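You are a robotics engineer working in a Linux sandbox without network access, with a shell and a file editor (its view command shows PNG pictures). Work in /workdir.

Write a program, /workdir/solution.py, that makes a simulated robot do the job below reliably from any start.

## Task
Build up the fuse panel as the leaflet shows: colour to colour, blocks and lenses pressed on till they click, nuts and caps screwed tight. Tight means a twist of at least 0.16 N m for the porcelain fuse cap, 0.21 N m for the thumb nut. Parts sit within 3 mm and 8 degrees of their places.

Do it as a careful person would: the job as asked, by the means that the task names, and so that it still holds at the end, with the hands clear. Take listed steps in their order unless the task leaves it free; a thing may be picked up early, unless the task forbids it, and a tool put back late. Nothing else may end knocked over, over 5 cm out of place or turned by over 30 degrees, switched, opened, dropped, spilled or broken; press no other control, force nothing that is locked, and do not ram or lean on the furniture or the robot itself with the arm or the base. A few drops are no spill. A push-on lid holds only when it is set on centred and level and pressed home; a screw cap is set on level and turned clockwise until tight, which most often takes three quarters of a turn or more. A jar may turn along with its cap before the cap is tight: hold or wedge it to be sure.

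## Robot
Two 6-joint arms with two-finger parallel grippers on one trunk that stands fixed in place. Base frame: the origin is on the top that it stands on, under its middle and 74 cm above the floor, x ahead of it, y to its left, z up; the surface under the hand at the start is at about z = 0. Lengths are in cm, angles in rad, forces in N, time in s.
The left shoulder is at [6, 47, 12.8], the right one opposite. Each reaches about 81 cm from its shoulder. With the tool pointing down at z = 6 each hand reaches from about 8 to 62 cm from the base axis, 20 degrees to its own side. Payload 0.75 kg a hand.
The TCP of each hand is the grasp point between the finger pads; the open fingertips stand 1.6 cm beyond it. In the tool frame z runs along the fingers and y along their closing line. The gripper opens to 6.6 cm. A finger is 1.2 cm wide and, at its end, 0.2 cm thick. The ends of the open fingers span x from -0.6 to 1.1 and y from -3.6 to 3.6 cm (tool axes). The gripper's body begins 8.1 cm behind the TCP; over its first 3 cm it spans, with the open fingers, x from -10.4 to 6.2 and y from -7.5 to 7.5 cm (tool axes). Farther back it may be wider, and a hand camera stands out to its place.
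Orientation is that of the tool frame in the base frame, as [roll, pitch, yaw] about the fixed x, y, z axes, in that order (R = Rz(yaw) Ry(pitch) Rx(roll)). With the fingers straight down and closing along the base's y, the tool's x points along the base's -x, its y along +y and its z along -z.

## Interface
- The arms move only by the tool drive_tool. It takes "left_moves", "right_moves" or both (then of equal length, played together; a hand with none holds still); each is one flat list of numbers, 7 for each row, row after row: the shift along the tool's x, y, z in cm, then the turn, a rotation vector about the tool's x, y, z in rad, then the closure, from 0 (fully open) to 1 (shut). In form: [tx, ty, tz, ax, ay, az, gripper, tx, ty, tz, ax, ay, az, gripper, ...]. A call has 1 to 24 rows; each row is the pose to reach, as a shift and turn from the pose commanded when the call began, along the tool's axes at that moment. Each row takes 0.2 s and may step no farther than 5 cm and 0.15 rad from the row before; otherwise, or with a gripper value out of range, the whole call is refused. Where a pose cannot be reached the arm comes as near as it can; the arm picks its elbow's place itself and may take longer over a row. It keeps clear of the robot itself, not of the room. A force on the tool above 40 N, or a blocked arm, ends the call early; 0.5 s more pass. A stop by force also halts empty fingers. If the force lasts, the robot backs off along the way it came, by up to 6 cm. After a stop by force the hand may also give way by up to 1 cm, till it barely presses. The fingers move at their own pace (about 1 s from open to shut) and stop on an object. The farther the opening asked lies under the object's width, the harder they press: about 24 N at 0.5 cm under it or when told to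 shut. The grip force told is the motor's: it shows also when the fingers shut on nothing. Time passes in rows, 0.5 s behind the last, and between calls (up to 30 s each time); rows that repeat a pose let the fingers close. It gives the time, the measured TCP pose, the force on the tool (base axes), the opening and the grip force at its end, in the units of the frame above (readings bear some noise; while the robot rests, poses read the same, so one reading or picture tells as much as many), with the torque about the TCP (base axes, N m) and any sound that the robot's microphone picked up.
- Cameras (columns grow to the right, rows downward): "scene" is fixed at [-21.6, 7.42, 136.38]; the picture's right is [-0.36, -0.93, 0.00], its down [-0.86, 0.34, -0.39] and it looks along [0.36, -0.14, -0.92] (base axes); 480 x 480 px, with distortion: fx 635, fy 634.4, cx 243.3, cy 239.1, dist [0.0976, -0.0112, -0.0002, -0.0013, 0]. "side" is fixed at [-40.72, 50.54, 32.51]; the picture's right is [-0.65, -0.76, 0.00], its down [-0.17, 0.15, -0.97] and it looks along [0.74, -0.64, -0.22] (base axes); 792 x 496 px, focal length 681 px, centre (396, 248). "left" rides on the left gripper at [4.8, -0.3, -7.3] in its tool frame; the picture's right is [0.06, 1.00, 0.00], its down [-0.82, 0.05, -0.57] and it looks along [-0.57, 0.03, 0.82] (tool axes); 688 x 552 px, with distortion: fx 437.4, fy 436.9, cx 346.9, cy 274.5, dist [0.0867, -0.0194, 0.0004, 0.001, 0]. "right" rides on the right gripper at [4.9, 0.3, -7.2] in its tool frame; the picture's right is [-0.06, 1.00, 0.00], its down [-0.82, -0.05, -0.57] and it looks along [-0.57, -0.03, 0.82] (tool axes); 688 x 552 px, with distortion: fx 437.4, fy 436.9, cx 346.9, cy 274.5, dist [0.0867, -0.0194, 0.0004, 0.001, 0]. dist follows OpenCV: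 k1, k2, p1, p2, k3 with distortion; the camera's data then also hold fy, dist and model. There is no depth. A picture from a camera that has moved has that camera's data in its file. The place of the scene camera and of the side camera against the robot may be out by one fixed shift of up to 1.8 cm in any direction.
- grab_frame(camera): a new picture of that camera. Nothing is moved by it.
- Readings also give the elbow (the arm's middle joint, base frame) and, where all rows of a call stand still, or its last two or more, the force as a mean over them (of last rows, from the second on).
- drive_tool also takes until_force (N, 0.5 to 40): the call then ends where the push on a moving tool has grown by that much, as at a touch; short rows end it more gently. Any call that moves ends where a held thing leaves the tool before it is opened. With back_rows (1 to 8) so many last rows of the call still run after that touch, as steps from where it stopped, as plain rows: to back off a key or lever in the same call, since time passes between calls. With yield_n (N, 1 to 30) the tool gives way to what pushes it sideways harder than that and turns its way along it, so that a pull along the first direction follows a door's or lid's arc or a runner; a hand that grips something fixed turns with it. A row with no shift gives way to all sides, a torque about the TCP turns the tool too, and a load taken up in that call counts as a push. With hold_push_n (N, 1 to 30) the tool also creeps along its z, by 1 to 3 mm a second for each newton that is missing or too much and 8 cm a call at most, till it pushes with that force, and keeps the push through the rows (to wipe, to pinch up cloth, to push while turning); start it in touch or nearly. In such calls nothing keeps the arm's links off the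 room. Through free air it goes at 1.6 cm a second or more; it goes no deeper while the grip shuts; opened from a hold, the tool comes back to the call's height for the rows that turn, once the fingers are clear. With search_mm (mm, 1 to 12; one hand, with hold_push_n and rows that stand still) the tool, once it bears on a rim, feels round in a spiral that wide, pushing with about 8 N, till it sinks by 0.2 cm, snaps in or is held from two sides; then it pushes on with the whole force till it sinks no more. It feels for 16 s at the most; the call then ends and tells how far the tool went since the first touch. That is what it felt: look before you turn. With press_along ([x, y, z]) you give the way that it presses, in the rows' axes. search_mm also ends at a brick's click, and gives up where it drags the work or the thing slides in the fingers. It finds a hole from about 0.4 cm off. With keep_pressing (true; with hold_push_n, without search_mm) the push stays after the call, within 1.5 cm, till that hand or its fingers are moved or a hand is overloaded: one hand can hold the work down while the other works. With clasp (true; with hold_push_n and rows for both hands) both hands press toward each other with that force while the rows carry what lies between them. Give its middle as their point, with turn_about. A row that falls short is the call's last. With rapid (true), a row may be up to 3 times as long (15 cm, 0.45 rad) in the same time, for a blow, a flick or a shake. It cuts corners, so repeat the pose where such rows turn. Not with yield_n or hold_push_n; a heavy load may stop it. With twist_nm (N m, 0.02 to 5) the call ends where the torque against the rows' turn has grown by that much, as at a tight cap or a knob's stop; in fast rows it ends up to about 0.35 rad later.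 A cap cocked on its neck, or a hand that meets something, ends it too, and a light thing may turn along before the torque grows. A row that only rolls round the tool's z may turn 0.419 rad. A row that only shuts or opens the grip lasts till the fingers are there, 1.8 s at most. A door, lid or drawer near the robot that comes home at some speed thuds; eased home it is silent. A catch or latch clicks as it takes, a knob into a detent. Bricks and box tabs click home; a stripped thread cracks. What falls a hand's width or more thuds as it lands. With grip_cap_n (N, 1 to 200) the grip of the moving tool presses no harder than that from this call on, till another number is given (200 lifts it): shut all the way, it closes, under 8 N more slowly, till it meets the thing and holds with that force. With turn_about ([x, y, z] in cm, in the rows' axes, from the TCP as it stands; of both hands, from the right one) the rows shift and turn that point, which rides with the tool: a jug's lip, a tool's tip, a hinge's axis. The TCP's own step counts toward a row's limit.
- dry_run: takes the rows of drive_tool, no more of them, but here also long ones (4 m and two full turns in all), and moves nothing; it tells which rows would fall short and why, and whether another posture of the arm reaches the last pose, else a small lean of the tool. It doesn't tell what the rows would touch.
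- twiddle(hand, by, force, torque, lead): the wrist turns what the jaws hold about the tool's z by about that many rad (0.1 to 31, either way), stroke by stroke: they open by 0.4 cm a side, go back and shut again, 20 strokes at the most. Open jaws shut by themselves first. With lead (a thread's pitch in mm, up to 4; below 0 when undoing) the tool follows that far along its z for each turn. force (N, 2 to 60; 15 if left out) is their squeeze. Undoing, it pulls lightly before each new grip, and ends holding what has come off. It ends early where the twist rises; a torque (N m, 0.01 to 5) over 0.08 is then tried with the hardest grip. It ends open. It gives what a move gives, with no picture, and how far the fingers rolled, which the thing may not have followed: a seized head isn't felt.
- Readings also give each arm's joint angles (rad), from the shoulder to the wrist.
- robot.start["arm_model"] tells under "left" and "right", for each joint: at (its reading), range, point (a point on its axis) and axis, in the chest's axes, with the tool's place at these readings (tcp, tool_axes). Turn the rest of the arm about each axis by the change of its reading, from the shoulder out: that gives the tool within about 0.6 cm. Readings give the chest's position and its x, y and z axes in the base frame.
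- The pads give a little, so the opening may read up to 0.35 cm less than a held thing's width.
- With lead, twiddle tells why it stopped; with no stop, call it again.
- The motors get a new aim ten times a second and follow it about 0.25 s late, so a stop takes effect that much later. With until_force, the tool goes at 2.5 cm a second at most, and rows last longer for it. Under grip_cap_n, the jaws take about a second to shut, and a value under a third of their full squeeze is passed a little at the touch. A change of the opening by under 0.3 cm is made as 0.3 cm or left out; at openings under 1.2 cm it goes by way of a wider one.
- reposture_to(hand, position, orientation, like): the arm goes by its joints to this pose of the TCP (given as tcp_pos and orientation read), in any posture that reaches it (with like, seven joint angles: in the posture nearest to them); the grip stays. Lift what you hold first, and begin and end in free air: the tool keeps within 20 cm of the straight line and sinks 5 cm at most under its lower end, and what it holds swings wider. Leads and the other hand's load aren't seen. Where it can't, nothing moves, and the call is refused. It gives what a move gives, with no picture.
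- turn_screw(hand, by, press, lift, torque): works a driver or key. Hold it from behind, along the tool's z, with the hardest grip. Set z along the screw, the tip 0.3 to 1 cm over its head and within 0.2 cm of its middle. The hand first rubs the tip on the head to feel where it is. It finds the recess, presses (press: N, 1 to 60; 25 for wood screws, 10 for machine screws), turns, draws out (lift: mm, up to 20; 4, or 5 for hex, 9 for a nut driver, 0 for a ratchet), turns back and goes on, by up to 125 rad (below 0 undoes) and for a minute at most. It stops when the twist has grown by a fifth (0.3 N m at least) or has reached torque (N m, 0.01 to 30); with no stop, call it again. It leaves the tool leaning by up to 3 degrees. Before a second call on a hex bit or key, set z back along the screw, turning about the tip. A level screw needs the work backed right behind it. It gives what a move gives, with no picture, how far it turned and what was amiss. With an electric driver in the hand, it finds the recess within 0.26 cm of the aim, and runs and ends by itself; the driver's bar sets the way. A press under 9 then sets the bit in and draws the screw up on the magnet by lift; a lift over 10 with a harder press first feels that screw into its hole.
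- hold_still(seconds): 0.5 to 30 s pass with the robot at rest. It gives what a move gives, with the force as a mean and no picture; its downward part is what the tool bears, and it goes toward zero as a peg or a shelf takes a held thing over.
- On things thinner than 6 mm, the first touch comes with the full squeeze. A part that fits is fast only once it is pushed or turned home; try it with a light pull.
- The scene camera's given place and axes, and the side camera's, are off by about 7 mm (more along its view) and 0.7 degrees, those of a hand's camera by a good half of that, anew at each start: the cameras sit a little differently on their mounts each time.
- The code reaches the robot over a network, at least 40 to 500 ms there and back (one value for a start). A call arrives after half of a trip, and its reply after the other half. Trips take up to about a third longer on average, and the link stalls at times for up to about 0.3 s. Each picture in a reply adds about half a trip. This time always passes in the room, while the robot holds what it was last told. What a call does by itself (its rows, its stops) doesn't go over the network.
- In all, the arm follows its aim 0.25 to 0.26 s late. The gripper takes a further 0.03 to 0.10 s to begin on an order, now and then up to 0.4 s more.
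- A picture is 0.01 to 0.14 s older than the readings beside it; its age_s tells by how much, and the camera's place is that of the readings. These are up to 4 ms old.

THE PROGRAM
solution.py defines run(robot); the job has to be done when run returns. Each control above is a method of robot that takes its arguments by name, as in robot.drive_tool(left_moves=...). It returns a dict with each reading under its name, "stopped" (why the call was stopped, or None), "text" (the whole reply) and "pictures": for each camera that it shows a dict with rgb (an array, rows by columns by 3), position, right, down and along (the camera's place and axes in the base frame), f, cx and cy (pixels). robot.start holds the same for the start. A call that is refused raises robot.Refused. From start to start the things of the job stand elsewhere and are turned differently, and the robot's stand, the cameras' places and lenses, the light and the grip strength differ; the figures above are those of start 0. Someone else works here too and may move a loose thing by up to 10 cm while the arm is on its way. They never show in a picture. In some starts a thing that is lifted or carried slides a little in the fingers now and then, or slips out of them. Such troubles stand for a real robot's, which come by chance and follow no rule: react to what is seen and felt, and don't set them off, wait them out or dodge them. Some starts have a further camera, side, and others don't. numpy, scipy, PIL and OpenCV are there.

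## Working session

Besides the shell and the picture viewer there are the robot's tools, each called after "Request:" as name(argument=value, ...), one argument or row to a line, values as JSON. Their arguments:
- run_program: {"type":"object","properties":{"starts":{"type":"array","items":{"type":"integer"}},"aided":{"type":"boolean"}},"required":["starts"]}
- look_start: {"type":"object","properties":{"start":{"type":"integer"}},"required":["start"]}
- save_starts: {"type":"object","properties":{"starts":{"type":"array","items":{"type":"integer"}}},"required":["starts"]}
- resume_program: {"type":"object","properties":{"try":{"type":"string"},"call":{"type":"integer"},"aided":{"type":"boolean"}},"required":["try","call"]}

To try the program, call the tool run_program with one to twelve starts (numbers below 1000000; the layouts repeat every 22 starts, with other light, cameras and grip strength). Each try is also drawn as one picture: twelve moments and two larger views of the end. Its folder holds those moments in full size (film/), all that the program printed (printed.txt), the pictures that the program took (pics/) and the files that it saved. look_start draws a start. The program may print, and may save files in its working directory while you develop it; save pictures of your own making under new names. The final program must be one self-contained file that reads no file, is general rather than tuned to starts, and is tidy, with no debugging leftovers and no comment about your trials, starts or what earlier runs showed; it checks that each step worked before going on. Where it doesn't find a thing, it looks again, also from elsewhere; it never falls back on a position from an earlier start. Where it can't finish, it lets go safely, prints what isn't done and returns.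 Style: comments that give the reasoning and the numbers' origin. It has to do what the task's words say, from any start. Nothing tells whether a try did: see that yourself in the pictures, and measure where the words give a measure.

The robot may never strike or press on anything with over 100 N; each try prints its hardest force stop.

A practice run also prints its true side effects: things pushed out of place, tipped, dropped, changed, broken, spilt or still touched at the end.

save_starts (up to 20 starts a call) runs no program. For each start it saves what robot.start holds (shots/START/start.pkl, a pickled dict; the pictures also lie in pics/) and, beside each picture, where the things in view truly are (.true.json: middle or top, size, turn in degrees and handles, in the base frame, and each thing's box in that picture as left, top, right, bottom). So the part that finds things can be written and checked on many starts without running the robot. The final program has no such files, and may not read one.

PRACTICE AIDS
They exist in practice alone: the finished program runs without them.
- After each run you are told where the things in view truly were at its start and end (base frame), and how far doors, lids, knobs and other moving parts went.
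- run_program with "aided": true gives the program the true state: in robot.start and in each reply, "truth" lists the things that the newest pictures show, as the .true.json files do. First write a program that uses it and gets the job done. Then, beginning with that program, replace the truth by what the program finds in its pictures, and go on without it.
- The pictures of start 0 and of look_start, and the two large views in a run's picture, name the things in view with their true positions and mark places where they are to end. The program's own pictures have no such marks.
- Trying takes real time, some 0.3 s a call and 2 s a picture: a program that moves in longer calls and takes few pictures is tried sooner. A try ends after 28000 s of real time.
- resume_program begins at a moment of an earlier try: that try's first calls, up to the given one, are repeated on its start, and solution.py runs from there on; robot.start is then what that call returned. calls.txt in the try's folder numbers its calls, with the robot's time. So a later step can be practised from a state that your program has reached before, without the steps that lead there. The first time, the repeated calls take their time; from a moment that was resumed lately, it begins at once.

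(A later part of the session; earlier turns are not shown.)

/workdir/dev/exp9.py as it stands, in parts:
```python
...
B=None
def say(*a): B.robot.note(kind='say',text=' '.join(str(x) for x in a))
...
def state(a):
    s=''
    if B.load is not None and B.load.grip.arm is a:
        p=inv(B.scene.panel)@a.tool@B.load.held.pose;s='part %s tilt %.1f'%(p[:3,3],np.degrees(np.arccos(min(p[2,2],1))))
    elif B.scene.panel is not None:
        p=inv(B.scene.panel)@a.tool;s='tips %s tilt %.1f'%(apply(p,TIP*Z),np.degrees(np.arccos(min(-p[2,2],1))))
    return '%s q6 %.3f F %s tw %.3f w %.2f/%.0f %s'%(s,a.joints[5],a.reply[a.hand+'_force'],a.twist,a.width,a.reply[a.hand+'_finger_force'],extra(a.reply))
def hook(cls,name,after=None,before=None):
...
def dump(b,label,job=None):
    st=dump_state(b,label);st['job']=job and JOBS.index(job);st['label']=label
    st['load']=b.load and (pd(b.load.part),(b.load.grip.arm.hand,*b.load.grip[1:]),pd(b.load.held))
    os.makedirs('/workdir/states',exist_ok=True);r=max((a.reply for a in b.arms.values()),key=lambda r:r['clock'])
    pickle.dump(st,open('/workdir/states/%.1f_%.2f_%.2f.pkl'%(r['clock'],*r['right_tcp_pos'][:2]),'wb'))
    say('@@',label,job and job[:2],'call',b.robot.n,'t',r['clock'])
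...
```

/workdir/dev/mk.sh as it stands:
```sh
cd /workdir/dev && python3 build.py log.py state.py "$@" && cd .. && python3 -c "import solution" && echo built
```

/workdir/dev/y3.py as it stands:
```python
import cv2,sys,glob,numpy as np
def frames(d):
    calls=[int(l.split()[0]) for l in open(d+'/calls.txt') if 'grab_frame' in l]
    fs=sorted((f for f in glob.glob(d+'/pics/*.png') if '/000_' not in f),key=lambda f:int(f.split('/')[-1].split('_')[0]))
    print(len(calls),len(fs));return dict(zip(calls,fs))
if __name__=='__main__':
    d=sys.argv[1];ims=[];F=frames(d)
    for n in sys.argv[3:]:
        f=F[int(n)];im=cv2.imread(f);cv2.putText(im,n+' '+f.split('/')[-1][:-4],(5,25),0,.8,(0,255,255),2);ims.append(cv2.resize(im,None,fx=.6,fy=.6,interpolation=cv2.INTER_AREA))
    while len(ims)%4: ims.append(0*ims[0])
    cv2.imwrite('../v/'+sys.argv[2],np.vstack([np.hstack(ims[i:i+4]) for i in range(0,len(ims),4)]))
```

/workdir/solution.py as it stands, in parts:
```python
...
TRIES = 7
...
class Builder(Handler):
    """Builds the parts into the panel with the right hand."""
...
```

View /workdir/v/a120.png

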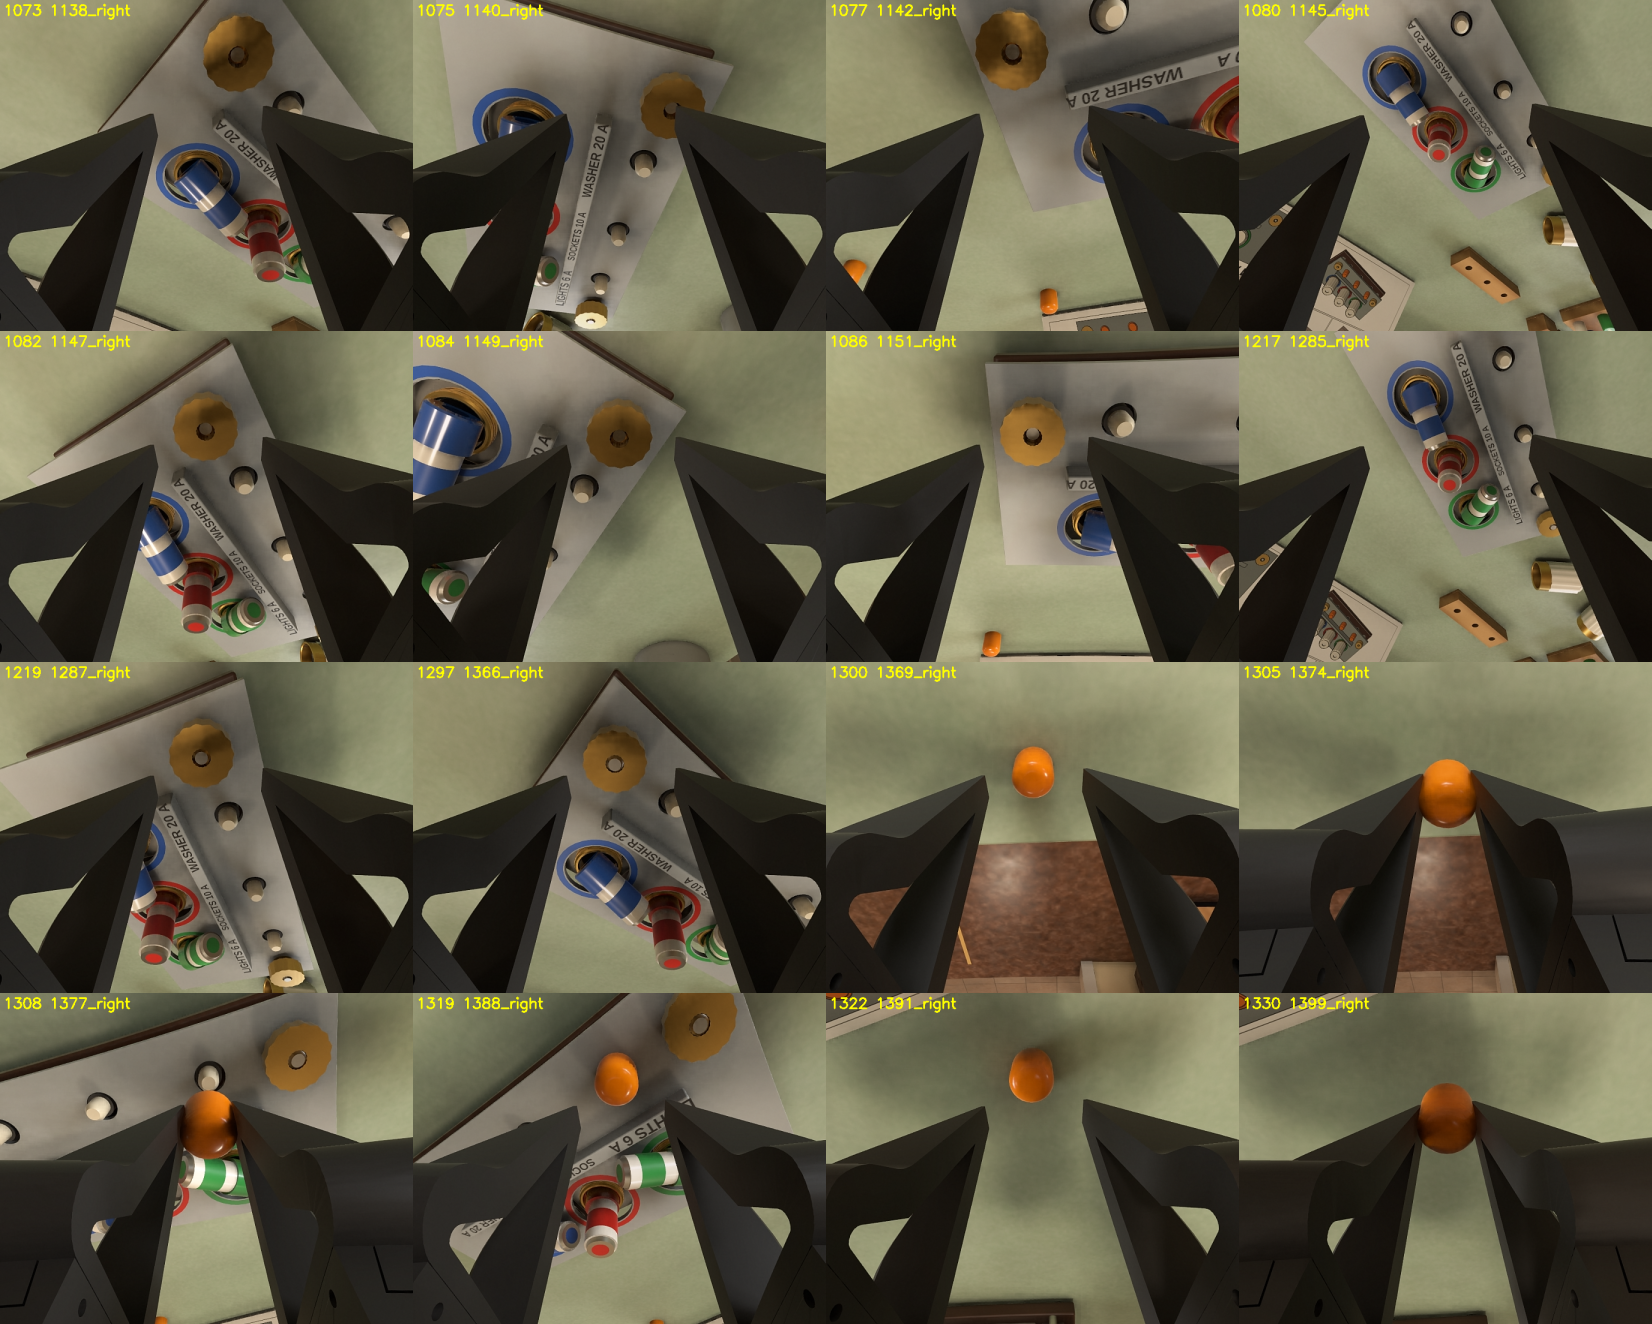

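```bash
cd /workdir/dev; python3 y3.py ../runs/031_start120 b120.png 542 544 549 552 741 744 746 749 751 753 756 907 911 917 920 1073; awk '$1>=745 && $1<=1075' ../runs/031_start120/calls.txt | awk '{printf "%s:%s ",$1,$2}' | cut -c1-3800; ls ../runs/031_start120/film; cat ../runs/031_start120/pics/*_right.json | head -c 900
```

```text
254 254
745:1301.0 746:1301.0 747:1303.8 748:1304.9 749:1305.0 750:1309.7 751:1309.8 752:1313.1 753:1313.2 754:1317.8 755:1320.8 756:1320.9 757:1322.5 758:1324.8 759:1326.5 760:1327.6 761:1328.8 762:1330.0 763:1331.1 764:1337.7 765:1342.4 766:1347.0 767:1351.5 768:1356.1 769:1360.7 770:1362.2 771:1363.8 772:1364.7 773:1369.3 774:1373.9 775:1375.6 776:1376.8 777:1378.0 778:1379.1 779:1386.2 780:1392.0 781:1399.3 782:1405.9 783:1410.5 784:1416.6 785:1422.6 786:1424.1 787:1425.1 788:1429.7 789:1434.2 790:1436.0 791:1437.2 792:1438.3 793:1439.6 794:1440.8 795:1444.8 796:1445.8 797:1446.8 798:1447.7 799:1448.7 800:1449.6 801:1450.6 802:1451.6 803:1452.5 804:1453.5 805:1454.5 806:1455.4 807:1456.4 808:1457.3 809:1458.3 810:1459.2 811:1460.2 812:1461.2 813:1462.7 814:1463.7 815:1466.1 816:1467.2 817:1468.4 818:1469.5 819:1470.7 820:1473.9 821:1474.8 822:1475.8 823:1476.8 824:1477.7 825:1478.7 826:1479.7 827:1480.6 828:1481.6 829:1482.5 830:1483.5 831:1484.5 832:1485.4 833:1486.4 834:1487.3 835:1488.3 836:1489.2 837:1490.2 838:1491.2 839:1492.1 840:1493.1 841:1494.1 842:1495.0 843:1496.0 844:1496.9 845:1497.9 846:1498.9 847:1499.8 848:1500.8 849:1501.7 850:1502.7 851:1503.7 852:1504.6 853:1505.6 854:1506.5 855:1507.5 856:1509.1 857:1510.0 858:1513.0 859:1514.2 860:1515.3 861:1516.5 862:1524.7 863:1531.2 864:1535.8 865:1540.4 866:1545.3 867:1553.1 868:1557.1 869:1558.6 870:1559.6 871:1564.2 872:1568.7 873:1570.5 874:1571.7 875:1572.8 876:1574.0 877:1575.1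 878:1582.5 879:1589.9 880:1596.1 881:1600.6 882:1606.8 883:1612.9 884:1618.1 885:1619.7 886:1621.0 887:1625.6 888:1630.2 889:1631.9 890:1633.3 891:1634.4 892:1635.6 893:1636.8 894:1645.7 895:1646.7 896:1647.6 897:1648.6 898:1649.5 899:1650.5 900:1651.5 901:1652.4 902:1653.4 903:1654.3 904:1655.3 905:1657.2 906:1659.7 907:1659.7 908:1664.5 909:1669.0 910:1671.0 911:1671.1 912:1673.4 913:1674.9 914:1676.1 915:1677.4 916:1679.0 917:1679.0 918:1683.7 919:1688.1 920:1688.1 921:1690.5 922:1691.7 923:1692.9 924:1694.0 925:1695.2 926:1696.3 927:1697.8 928:1704.0 929:1707.6 930:1709.2 931:1710.1 932:1714.7 933:1719.3 934:1721.0 935:1722.2 936:1723.4 937:1725.9 938:1726.8 939:1728.4 940:1729.4 941:1731.3 942:1732.5 943:1733.7 944:1737.9 945:1738.9 946:1739.8 947:1740.8 948:1741.8 949:1742.7 950:1743.7 951:1744.7 952:1745.6 953:1746.6 954:1747.5 955:1748.5 956:1749.5 957:1751.0 958:1752.0 959:1755.3 960:1756.5 961:1757.7 962:1758.8 963:1760.0 964:1761.5 965:1762.5 966:1764.0 967:1765.0 968:1766.8 969:1767.9 970:1769.7 971:1770.6 972:1772.2 973:1773.2 974:1774.9 975:1776.1 976:1780.4 977:1781.4 978:1782.9 979:1783.9 980:1786.8 981:1788.0 982:1789.2 983:1792.5 984:1793.5 985:1794.4 986:1795.4 987:1796.4 988:1797.3 989:1798.3 990:1799.2 991:1800.2 992:1801.2 993:1802.1 994:1803.1 995:1804.0 996:1805.0 997:1806.0 998:1806.9 999:1807.9 1000:1808.8 1001:1810.4 1002:1811.4 1003:1814.1 1004:1815.4 1005:1816.6 1006:1819.5 1007:1820.5 1008:1821.4 1009:1822.4 1010:1823.3 1011:1824.3 1012:1825.3 1013:1826.2 1014:1827.2 1015:1828.2 1016:1829.1 1017:1830.1 1018:1831.0 1019:1832.6 1020:1833.5 1021:1836.3 1022:1837.5 1023:1838.6 1024:1840.0 1025:1840.9 1026:1842.5 1027:1843.7 1028:1845.2 1029:1846.4 1030:1847.5 1031:1851.4 1032:1852.3 1033:1853.9 1034:1854.9 1035:1856.6 1036:1857.8 1037:1858.9 1038:1866.7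 1039:1872.8 1040:1873.7 1041:1875.3 1042:1876.4 1043:1879.8 1044:1881.0 1045:1882.1 1046:1886.8 1047:1887.8 1048:1889.3 1049:1890.3 1050:1892.2 1051:1893.4 1052:1894.6 1053:1902.8 1054:1909.7 1055:1917.5 1056:1922.5 1057:1927.4 1058:1932.0 1059:1933.6 1060:1935.0 1061:1937.1 1062:1938.5 1063:1939.6 1064:1940.8 1065:1942.0 1066:1942.9 1067:1943.9 1068:1944.8 1069:1945.8 1070:1948.6 1071:1950.5 1072:1954.1 1073:1954.2 1074:1957.5 1075:1957.5 
00_0s.png
01_57s.png
02_136s.png
03_252s.png
04_503s.png
05_779s.png
06_1069s.png
07_1318s.png
08_1810s.png
09_2228s.png
10_2895s.png
11_3097s.png
{"position": [28.44, -39.26, 40.32], "right": [0.0615, 0.9981, -0.0051], "down": [0.8261, -0.048, 0.5615], "along": [0.5602, -0.0388, -0.8275], "f": 437.4, "cx": 346.9, "cy": 274.5, "fy": 436.9, "dist": [0.0867, -0.0194, 0.0004, 0.001, 0], "model": "radial", "age_s": 0.044}{"position": [33.45, -54.41, 31.0], "right": [-0.4021, 0.9156, 0.0042], "down": [0.7518, 0.3275, 0.5723], "along": [0.5226, 0.2332, -0.82], "f": 437.4, "cx": 346.9, "cy": 274.5, "fy": 436.9, "dist": [0.0867, -0.0194, 0.0004, 0.001, 0], "model": "radial", "age_s": 0.036}{"position": [28.4, -38.3, 31.01], "right": [0.9723, -0.2332, 0.0089], "down": [-0.1957, -0.7939, 0.5757], "along": [-0.1272, -0.5615, -0.8176], "f": 437.4, "cx": 346.9, "cy": 274.5, "fy": 436.9, "dist": [0.0867, -0.0194, 0.0004, 0.001, 0], "model": "radial", "age_s": 0.039}{"position": [25.89, -47.72, 31.1], "right": [-0.9984, 0.0573, -0.0017], "down": 
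```

View /workdir/v/b120.png

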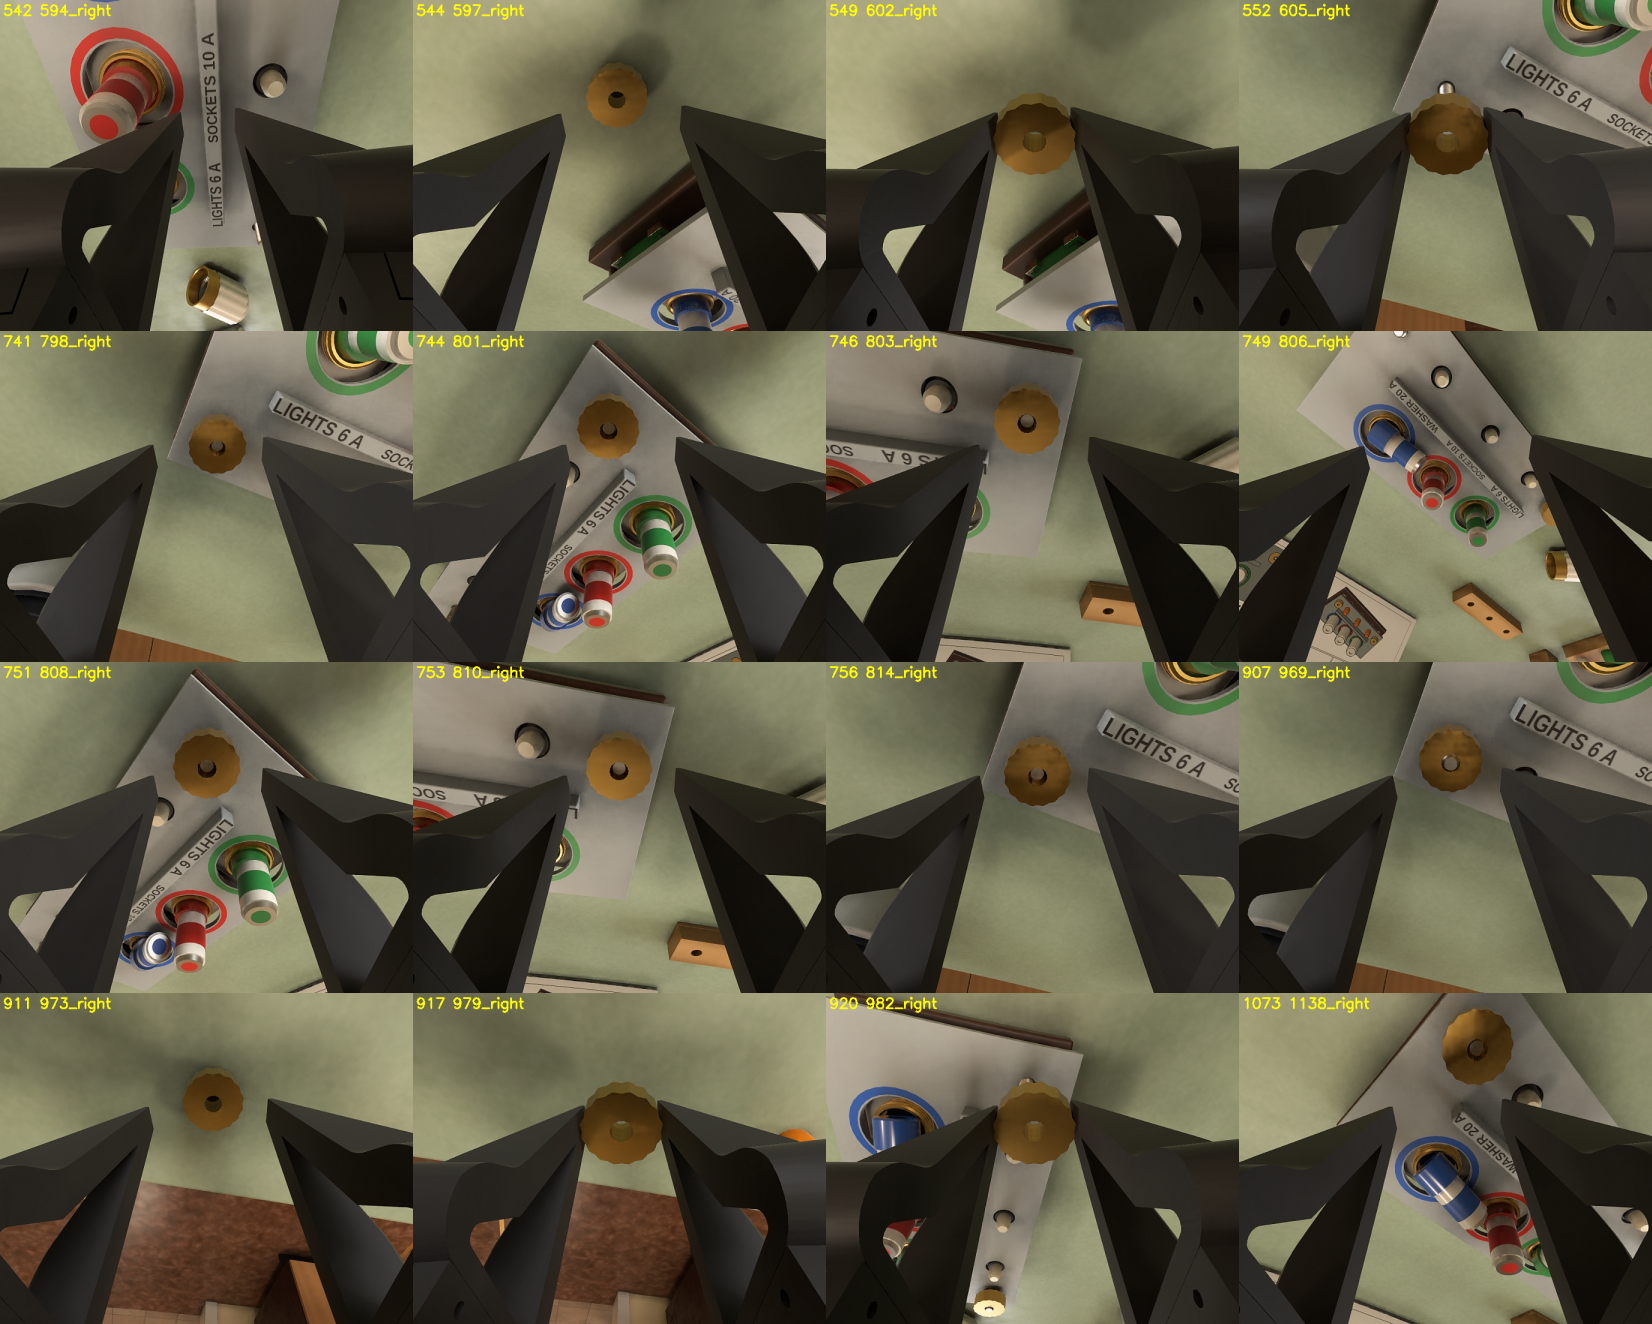

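```bash
cd /workdir/runs; ls -l --time-style=+%H:%M 029_start11/film.png 030_start3/film.png 031_start*/film.png | awk '{print $6,$7}'; cmp ../solution.py 031_start120/solution.py && echo same; cd /workdir; python3 - <<'EOF'
import cv2,glob,numpy as np
ims=[]
for s in range(110,122):
    f=sorted(glob.glob(f'runs/031_start{s}/film/11_*.png'))[0]
    im=cv2.imread(f); print(im.shape,end=' ')
    h,w=im.shape[:2]
    im=cv2.resize(im[int(.2*h):int(.85*h),int(.25*w):int(.9*w)],(450,450),interpolation=cv2.INTER_CUBIC)
    cv2.putText(im,str(s),(5,25),0,.8,(0,255,255),2);ims.append(im)
cv2.imwrite('v/ends031.png',np.vstack([np.hstack(ims[i:i+4]) for i in range(0,12,4)]))
EOF
```

```text
00:00 029_start11/film.png
00:00 030_start3/film.png
00:00 031_start110/film.png
00:00 031_start111/film.png
00:00 031_start112/film.png
00:00 031_start113/film.png
00:00 031_start114/film.png
00:00 031_start115/film.png
00:00 031_start116/film.png
00:00 031_start117/film.png
00:00 031_start118/film.png
00:00 031_start119/film.png
00:00 031_start120/film.png
00:00 031_start121/film.png
same
(400, 640, 3) (400, 640, 3) (400, 640, 3) (400, 640, 3) (400, 640, 3) (400, 640, 3) (400, 640, 3) (400, 640, 3) (400, 640, 3) (400, 640, 3) (400, 640, 3) (400, 640, 3) 
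```

View /workdir/v/ends031.png

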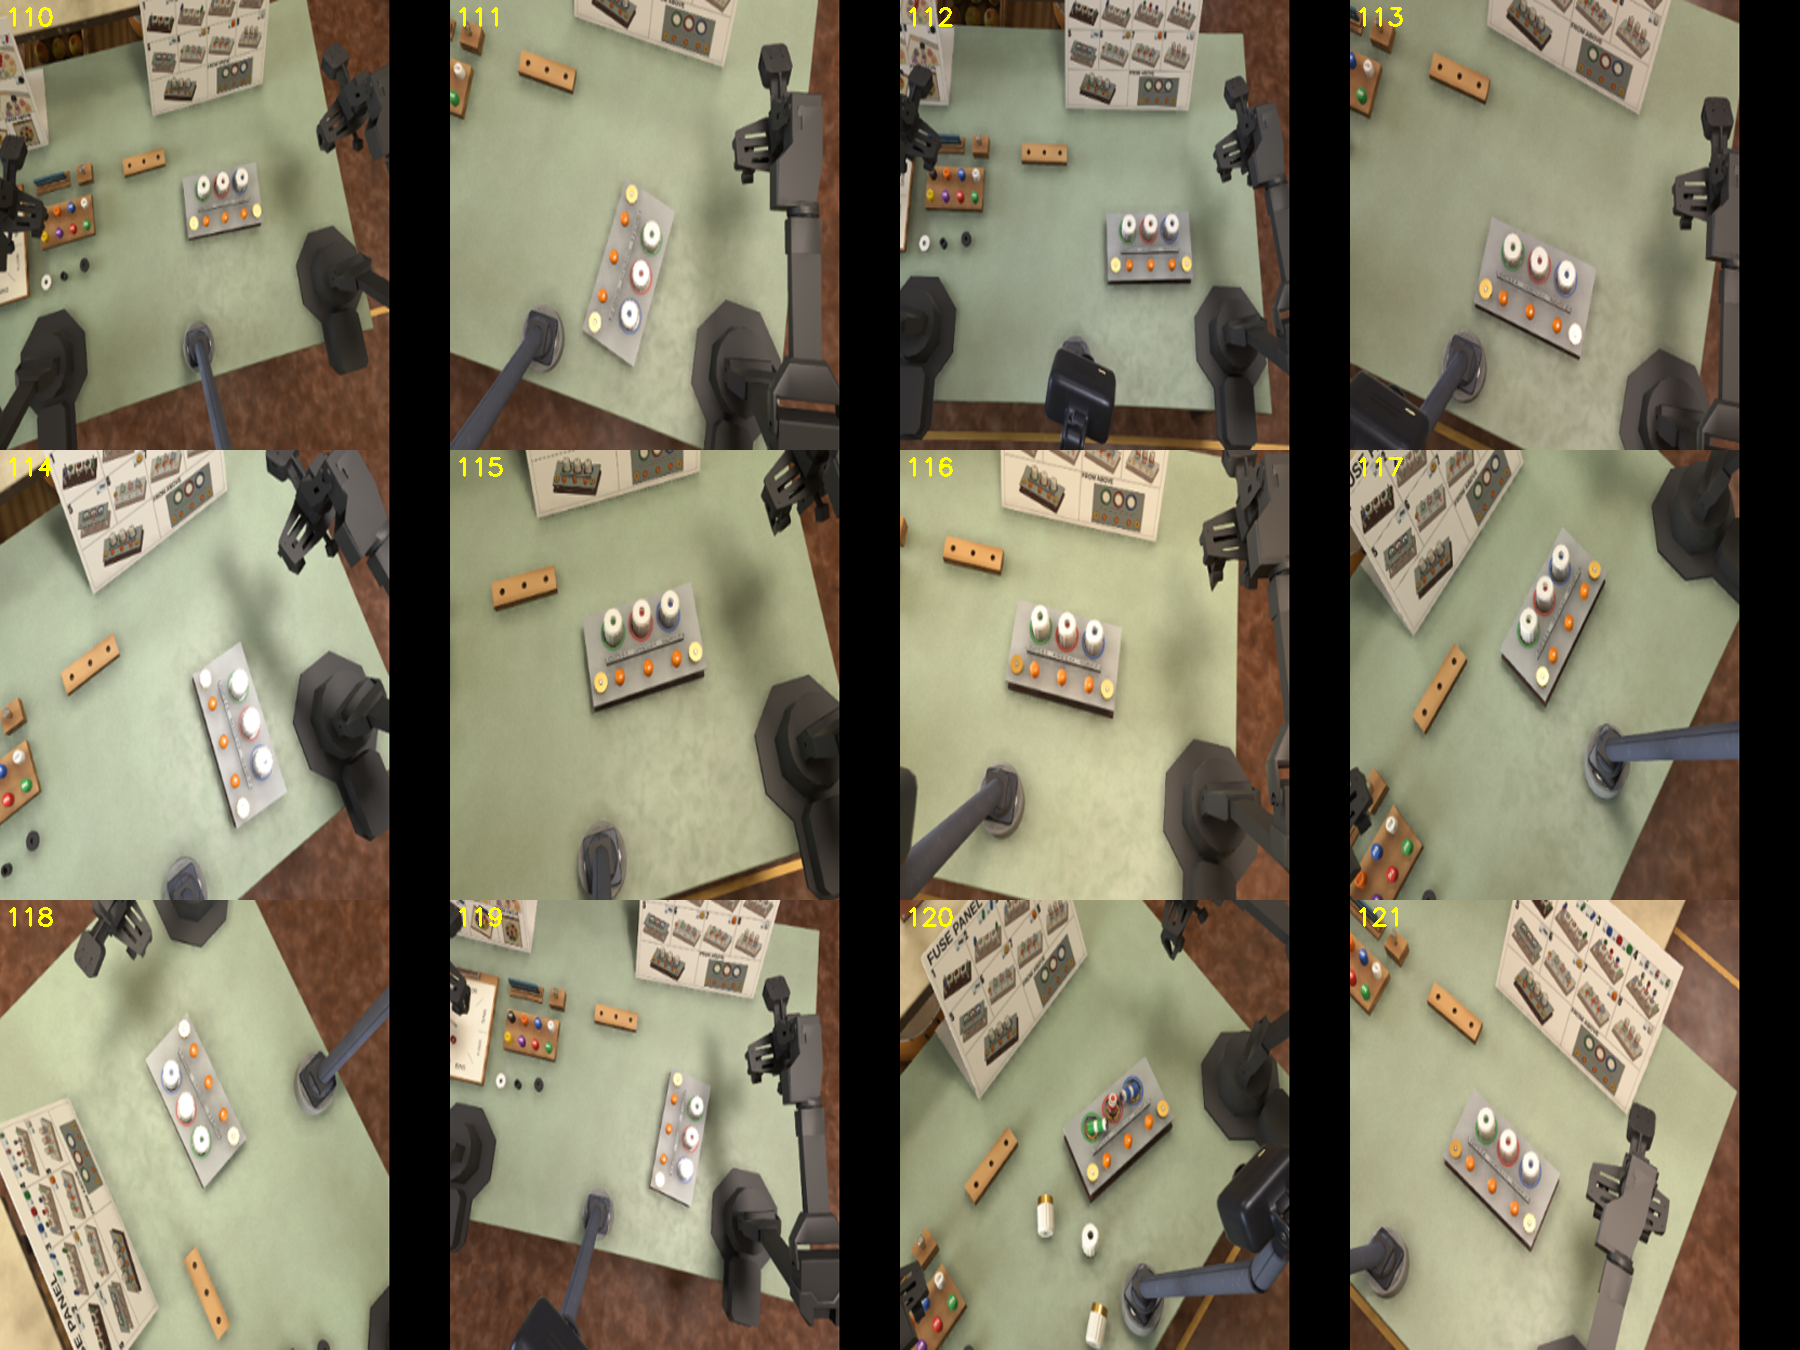

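```bash
cd /workdir/dev; cmp ../solution.py ../keep/solution_031.py && echo kept; cat log.py | head -40; cat > t26.py <<'EOF'
COUNT=10
SCR=[False]
def tr_line():
    T=B.arm.reply.get('truth') or []
    out=[]
    for t in T:
        if t['name']=='fuse panel': out.append('P %s yaw %s tilt %s z %s'%(t['centre'],t['yaw'],t.get('tilt'),t.get('foot_top_z')))
        elif 'cartridge' in t['name']: out.append('%s %s/%s'%(t['name'][0],t.get('tilt'),t['centre'][2]))
        elif 'thumb' in t['name'] and t['centre'][2]>3: out.append('N %s %s %s'%(t['centre'],t['yaw'],t.get('tilt')))
    return ' '.join(out)
def each(s,r,steps,**k):
    if SCR[0]: say('     d',len(steps),'T' if 'twist_nm' in k else 'P' if 'hold_push_n' in k else '-',state(s)[:125],'M',s.reply['right_torque'],'|',tr_line())
hook(Arm,'drive',each)
def begin(s,job,again):
    global TRIES
    s.robot.grab_frame(camera='scene');SCR[0]=True;dump(s,'screw',job)
hook(Builder,'screw',None,begin)
_b=Builder.build
def build1(s,job):
    global TRIES
    if job.kind=='nut': TRIES=1
    return _b(s,job)
Builder.build=build1
EOF
sh mk.sh exp9.py t26.py
```

```text
kept
import pickle,time,cv2
class Logged:
    def __init__(s,robot):
        s.r=robot;s.Refused=robot.Refused;s.start=robot.start;s.n=0;s.f=open('log.pkl','wb');s.t0=time.time()
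        s.dump('start',{},robot.start)
    def dump(s,name,kw,r):
        d={k:v for k,v in r.items() if k!='pictures'};d['pictures']={}
        for c,p in r.get('pictures',{}).items():
            d['pictures'][c]={k:v for k,v in p.items() if k!='rgb'}
            d['pictures'][c]['jpg']=cv2.imencode('.jpg',p['rgb'][:,:,::-1],[cv2.IMWRITE_JPEG_QUALITY,96,cv2.IMWRITE_JPEG_SAMPLING_FACTOR,cv2.IMWRITE_JPEG_SAMPLING_FACTOR_444])[1].tobytes()
        pickle.dump(dict(n=s.n,name=name,kw=kw,r=d,t=time.time()-s.t0),s.f);s.f.flush()
    def note(s,**kw): pickle.dump(dict(n=s.n,name='note',kw=kw,r={'pictures':{}},t=time.time()-s.t0),s.f);s.f.flush()
    def __getattr__(s,name):
        def call(**kw):
            r=getattr(s.r,name)(**kw);s.n+=1;s.dump(name,kw,r);return r
        return call
def load(d):
    L=[]
    with open(d+'/log.pkl','rb') as f:
        while True:
            try: L.append(pickle.load(f))
            except Exception: break
    return L
def rgb(p):
    import numpy as np
    return cv2.imdecode(np.frombuffer(p['jpg'],np.uint8),1)[:,:,::-1].copy()
built
```

Request:
run_program(
  starts=[120],
  aided=true,
)

```text
start 120: the program ran to its end; ended at 1573 s after 827 calls; force stops 0; side effects: none; picture: runs/032_start120/film.png
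truly, at the start (base frame, cm): fuse panel middle [27.7, -16.6, 3.0], turned -88.0 degrees; cover plate middle [44.5, -15.8, 0.9], turned -89.0 degrees; green gauge ring middle [51.4, 2.6, 0.9], turned -158.0 degrees; green fuse cartridge middle [33.1, 10.7, 2.4], turned 51.0 degrees; red gauge ring middle [10.2, -4.0, 0.9], turned -153.0 degrees; red fuse cartridge middle [53.8, 19.4, 2.4], turned 164.0 degrees; blue gauge ring middle [35.0, 1.7, 0.9], turned 65.0 degrees; blue fuse cartridge middle [35.1, 26.7, 2.4], turned -143.0 degrees; blue terminal block middle [35.1, -38.7, 0.8], turned 155.0 degrees; green terminal block middle [15.8, -15.6, 0.8], turned -129.0 degrees; thumb nut middle [23.6, -36.2, 0.8], turned 1.0 degrees; thumb nut middle [27.9, -51.0, 0.8], turned -123.0 degrees; lamp lens middle [50.4, -34.7, 1.1], turned -97.0 degrees; lamp lens middle [7.0, -33.9, 1.1], turned -159.0 degrees; lamp lens middle [37.8, -52.6, 1.1], turned -27.0 degrees; porcelain fuse cap middle [26.4, 7.3, 2.1], turned 138.0 degrees
truly, at the end (base frame, cm): fuse panel middle [27.6, -16.8, 3.0], turned -88.0 degrees; cover plate middle [27.5, -16.7, 4.9], turned -88.0 degrees; green gauge ring middle [30.4, -10.3, 4.0], turned -93.0 degrees; green fuse cartridge middle [30.4, -10.2, 5.9], turned 23.0 degrees; red gauge ring middle [30.6, -16.7, 4.0], turned -107.0 degrees; red fuse cartridge middle [30.6, -16.7, 5.9], turned 146.0 degrees; blue gauge ring middle [30.7, -23.2, 4.0], turned -84.0 degrees; blue fuse cartridge middle [30.8, -23.2, 5.9], turned -157.0 degrees; blue terminal block middle [29.9, -5.9, 2.6], turned -88.0 degrees; green terminal block middle [30.5, -27.5, 2.6], turned -88.0 degrees; thumb nut middle [23.1, -6.1, 5.7], turned 156.0 degrees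; thumb nut middle [27.9, -51.0, 0.8], turned -123.0 degrees; lamp lens middle [50.4, -34.7, 1.1], turned -97.0 degrees; lamp lens middle [7.0, -33.9, 1.1], turned -159.0 degrees; lamp lens middle [37.8, -52.6, 1.1], turned -27.0 degrees; porcelain fuse cap middle [26.4, 7.3, 2.1], turned 138.0 degrees
trouble: the green ring does not go into its place
trouble: the green ring does not go into its place
trouble: the green ring does not go into its place
trouble: the brass nut is not home in its place
FAILED Job(kind='nut', colour='brass', place=(-10.8, -4.2)) the brass nut is not home in its place
clock 1572.6 calls 827
```

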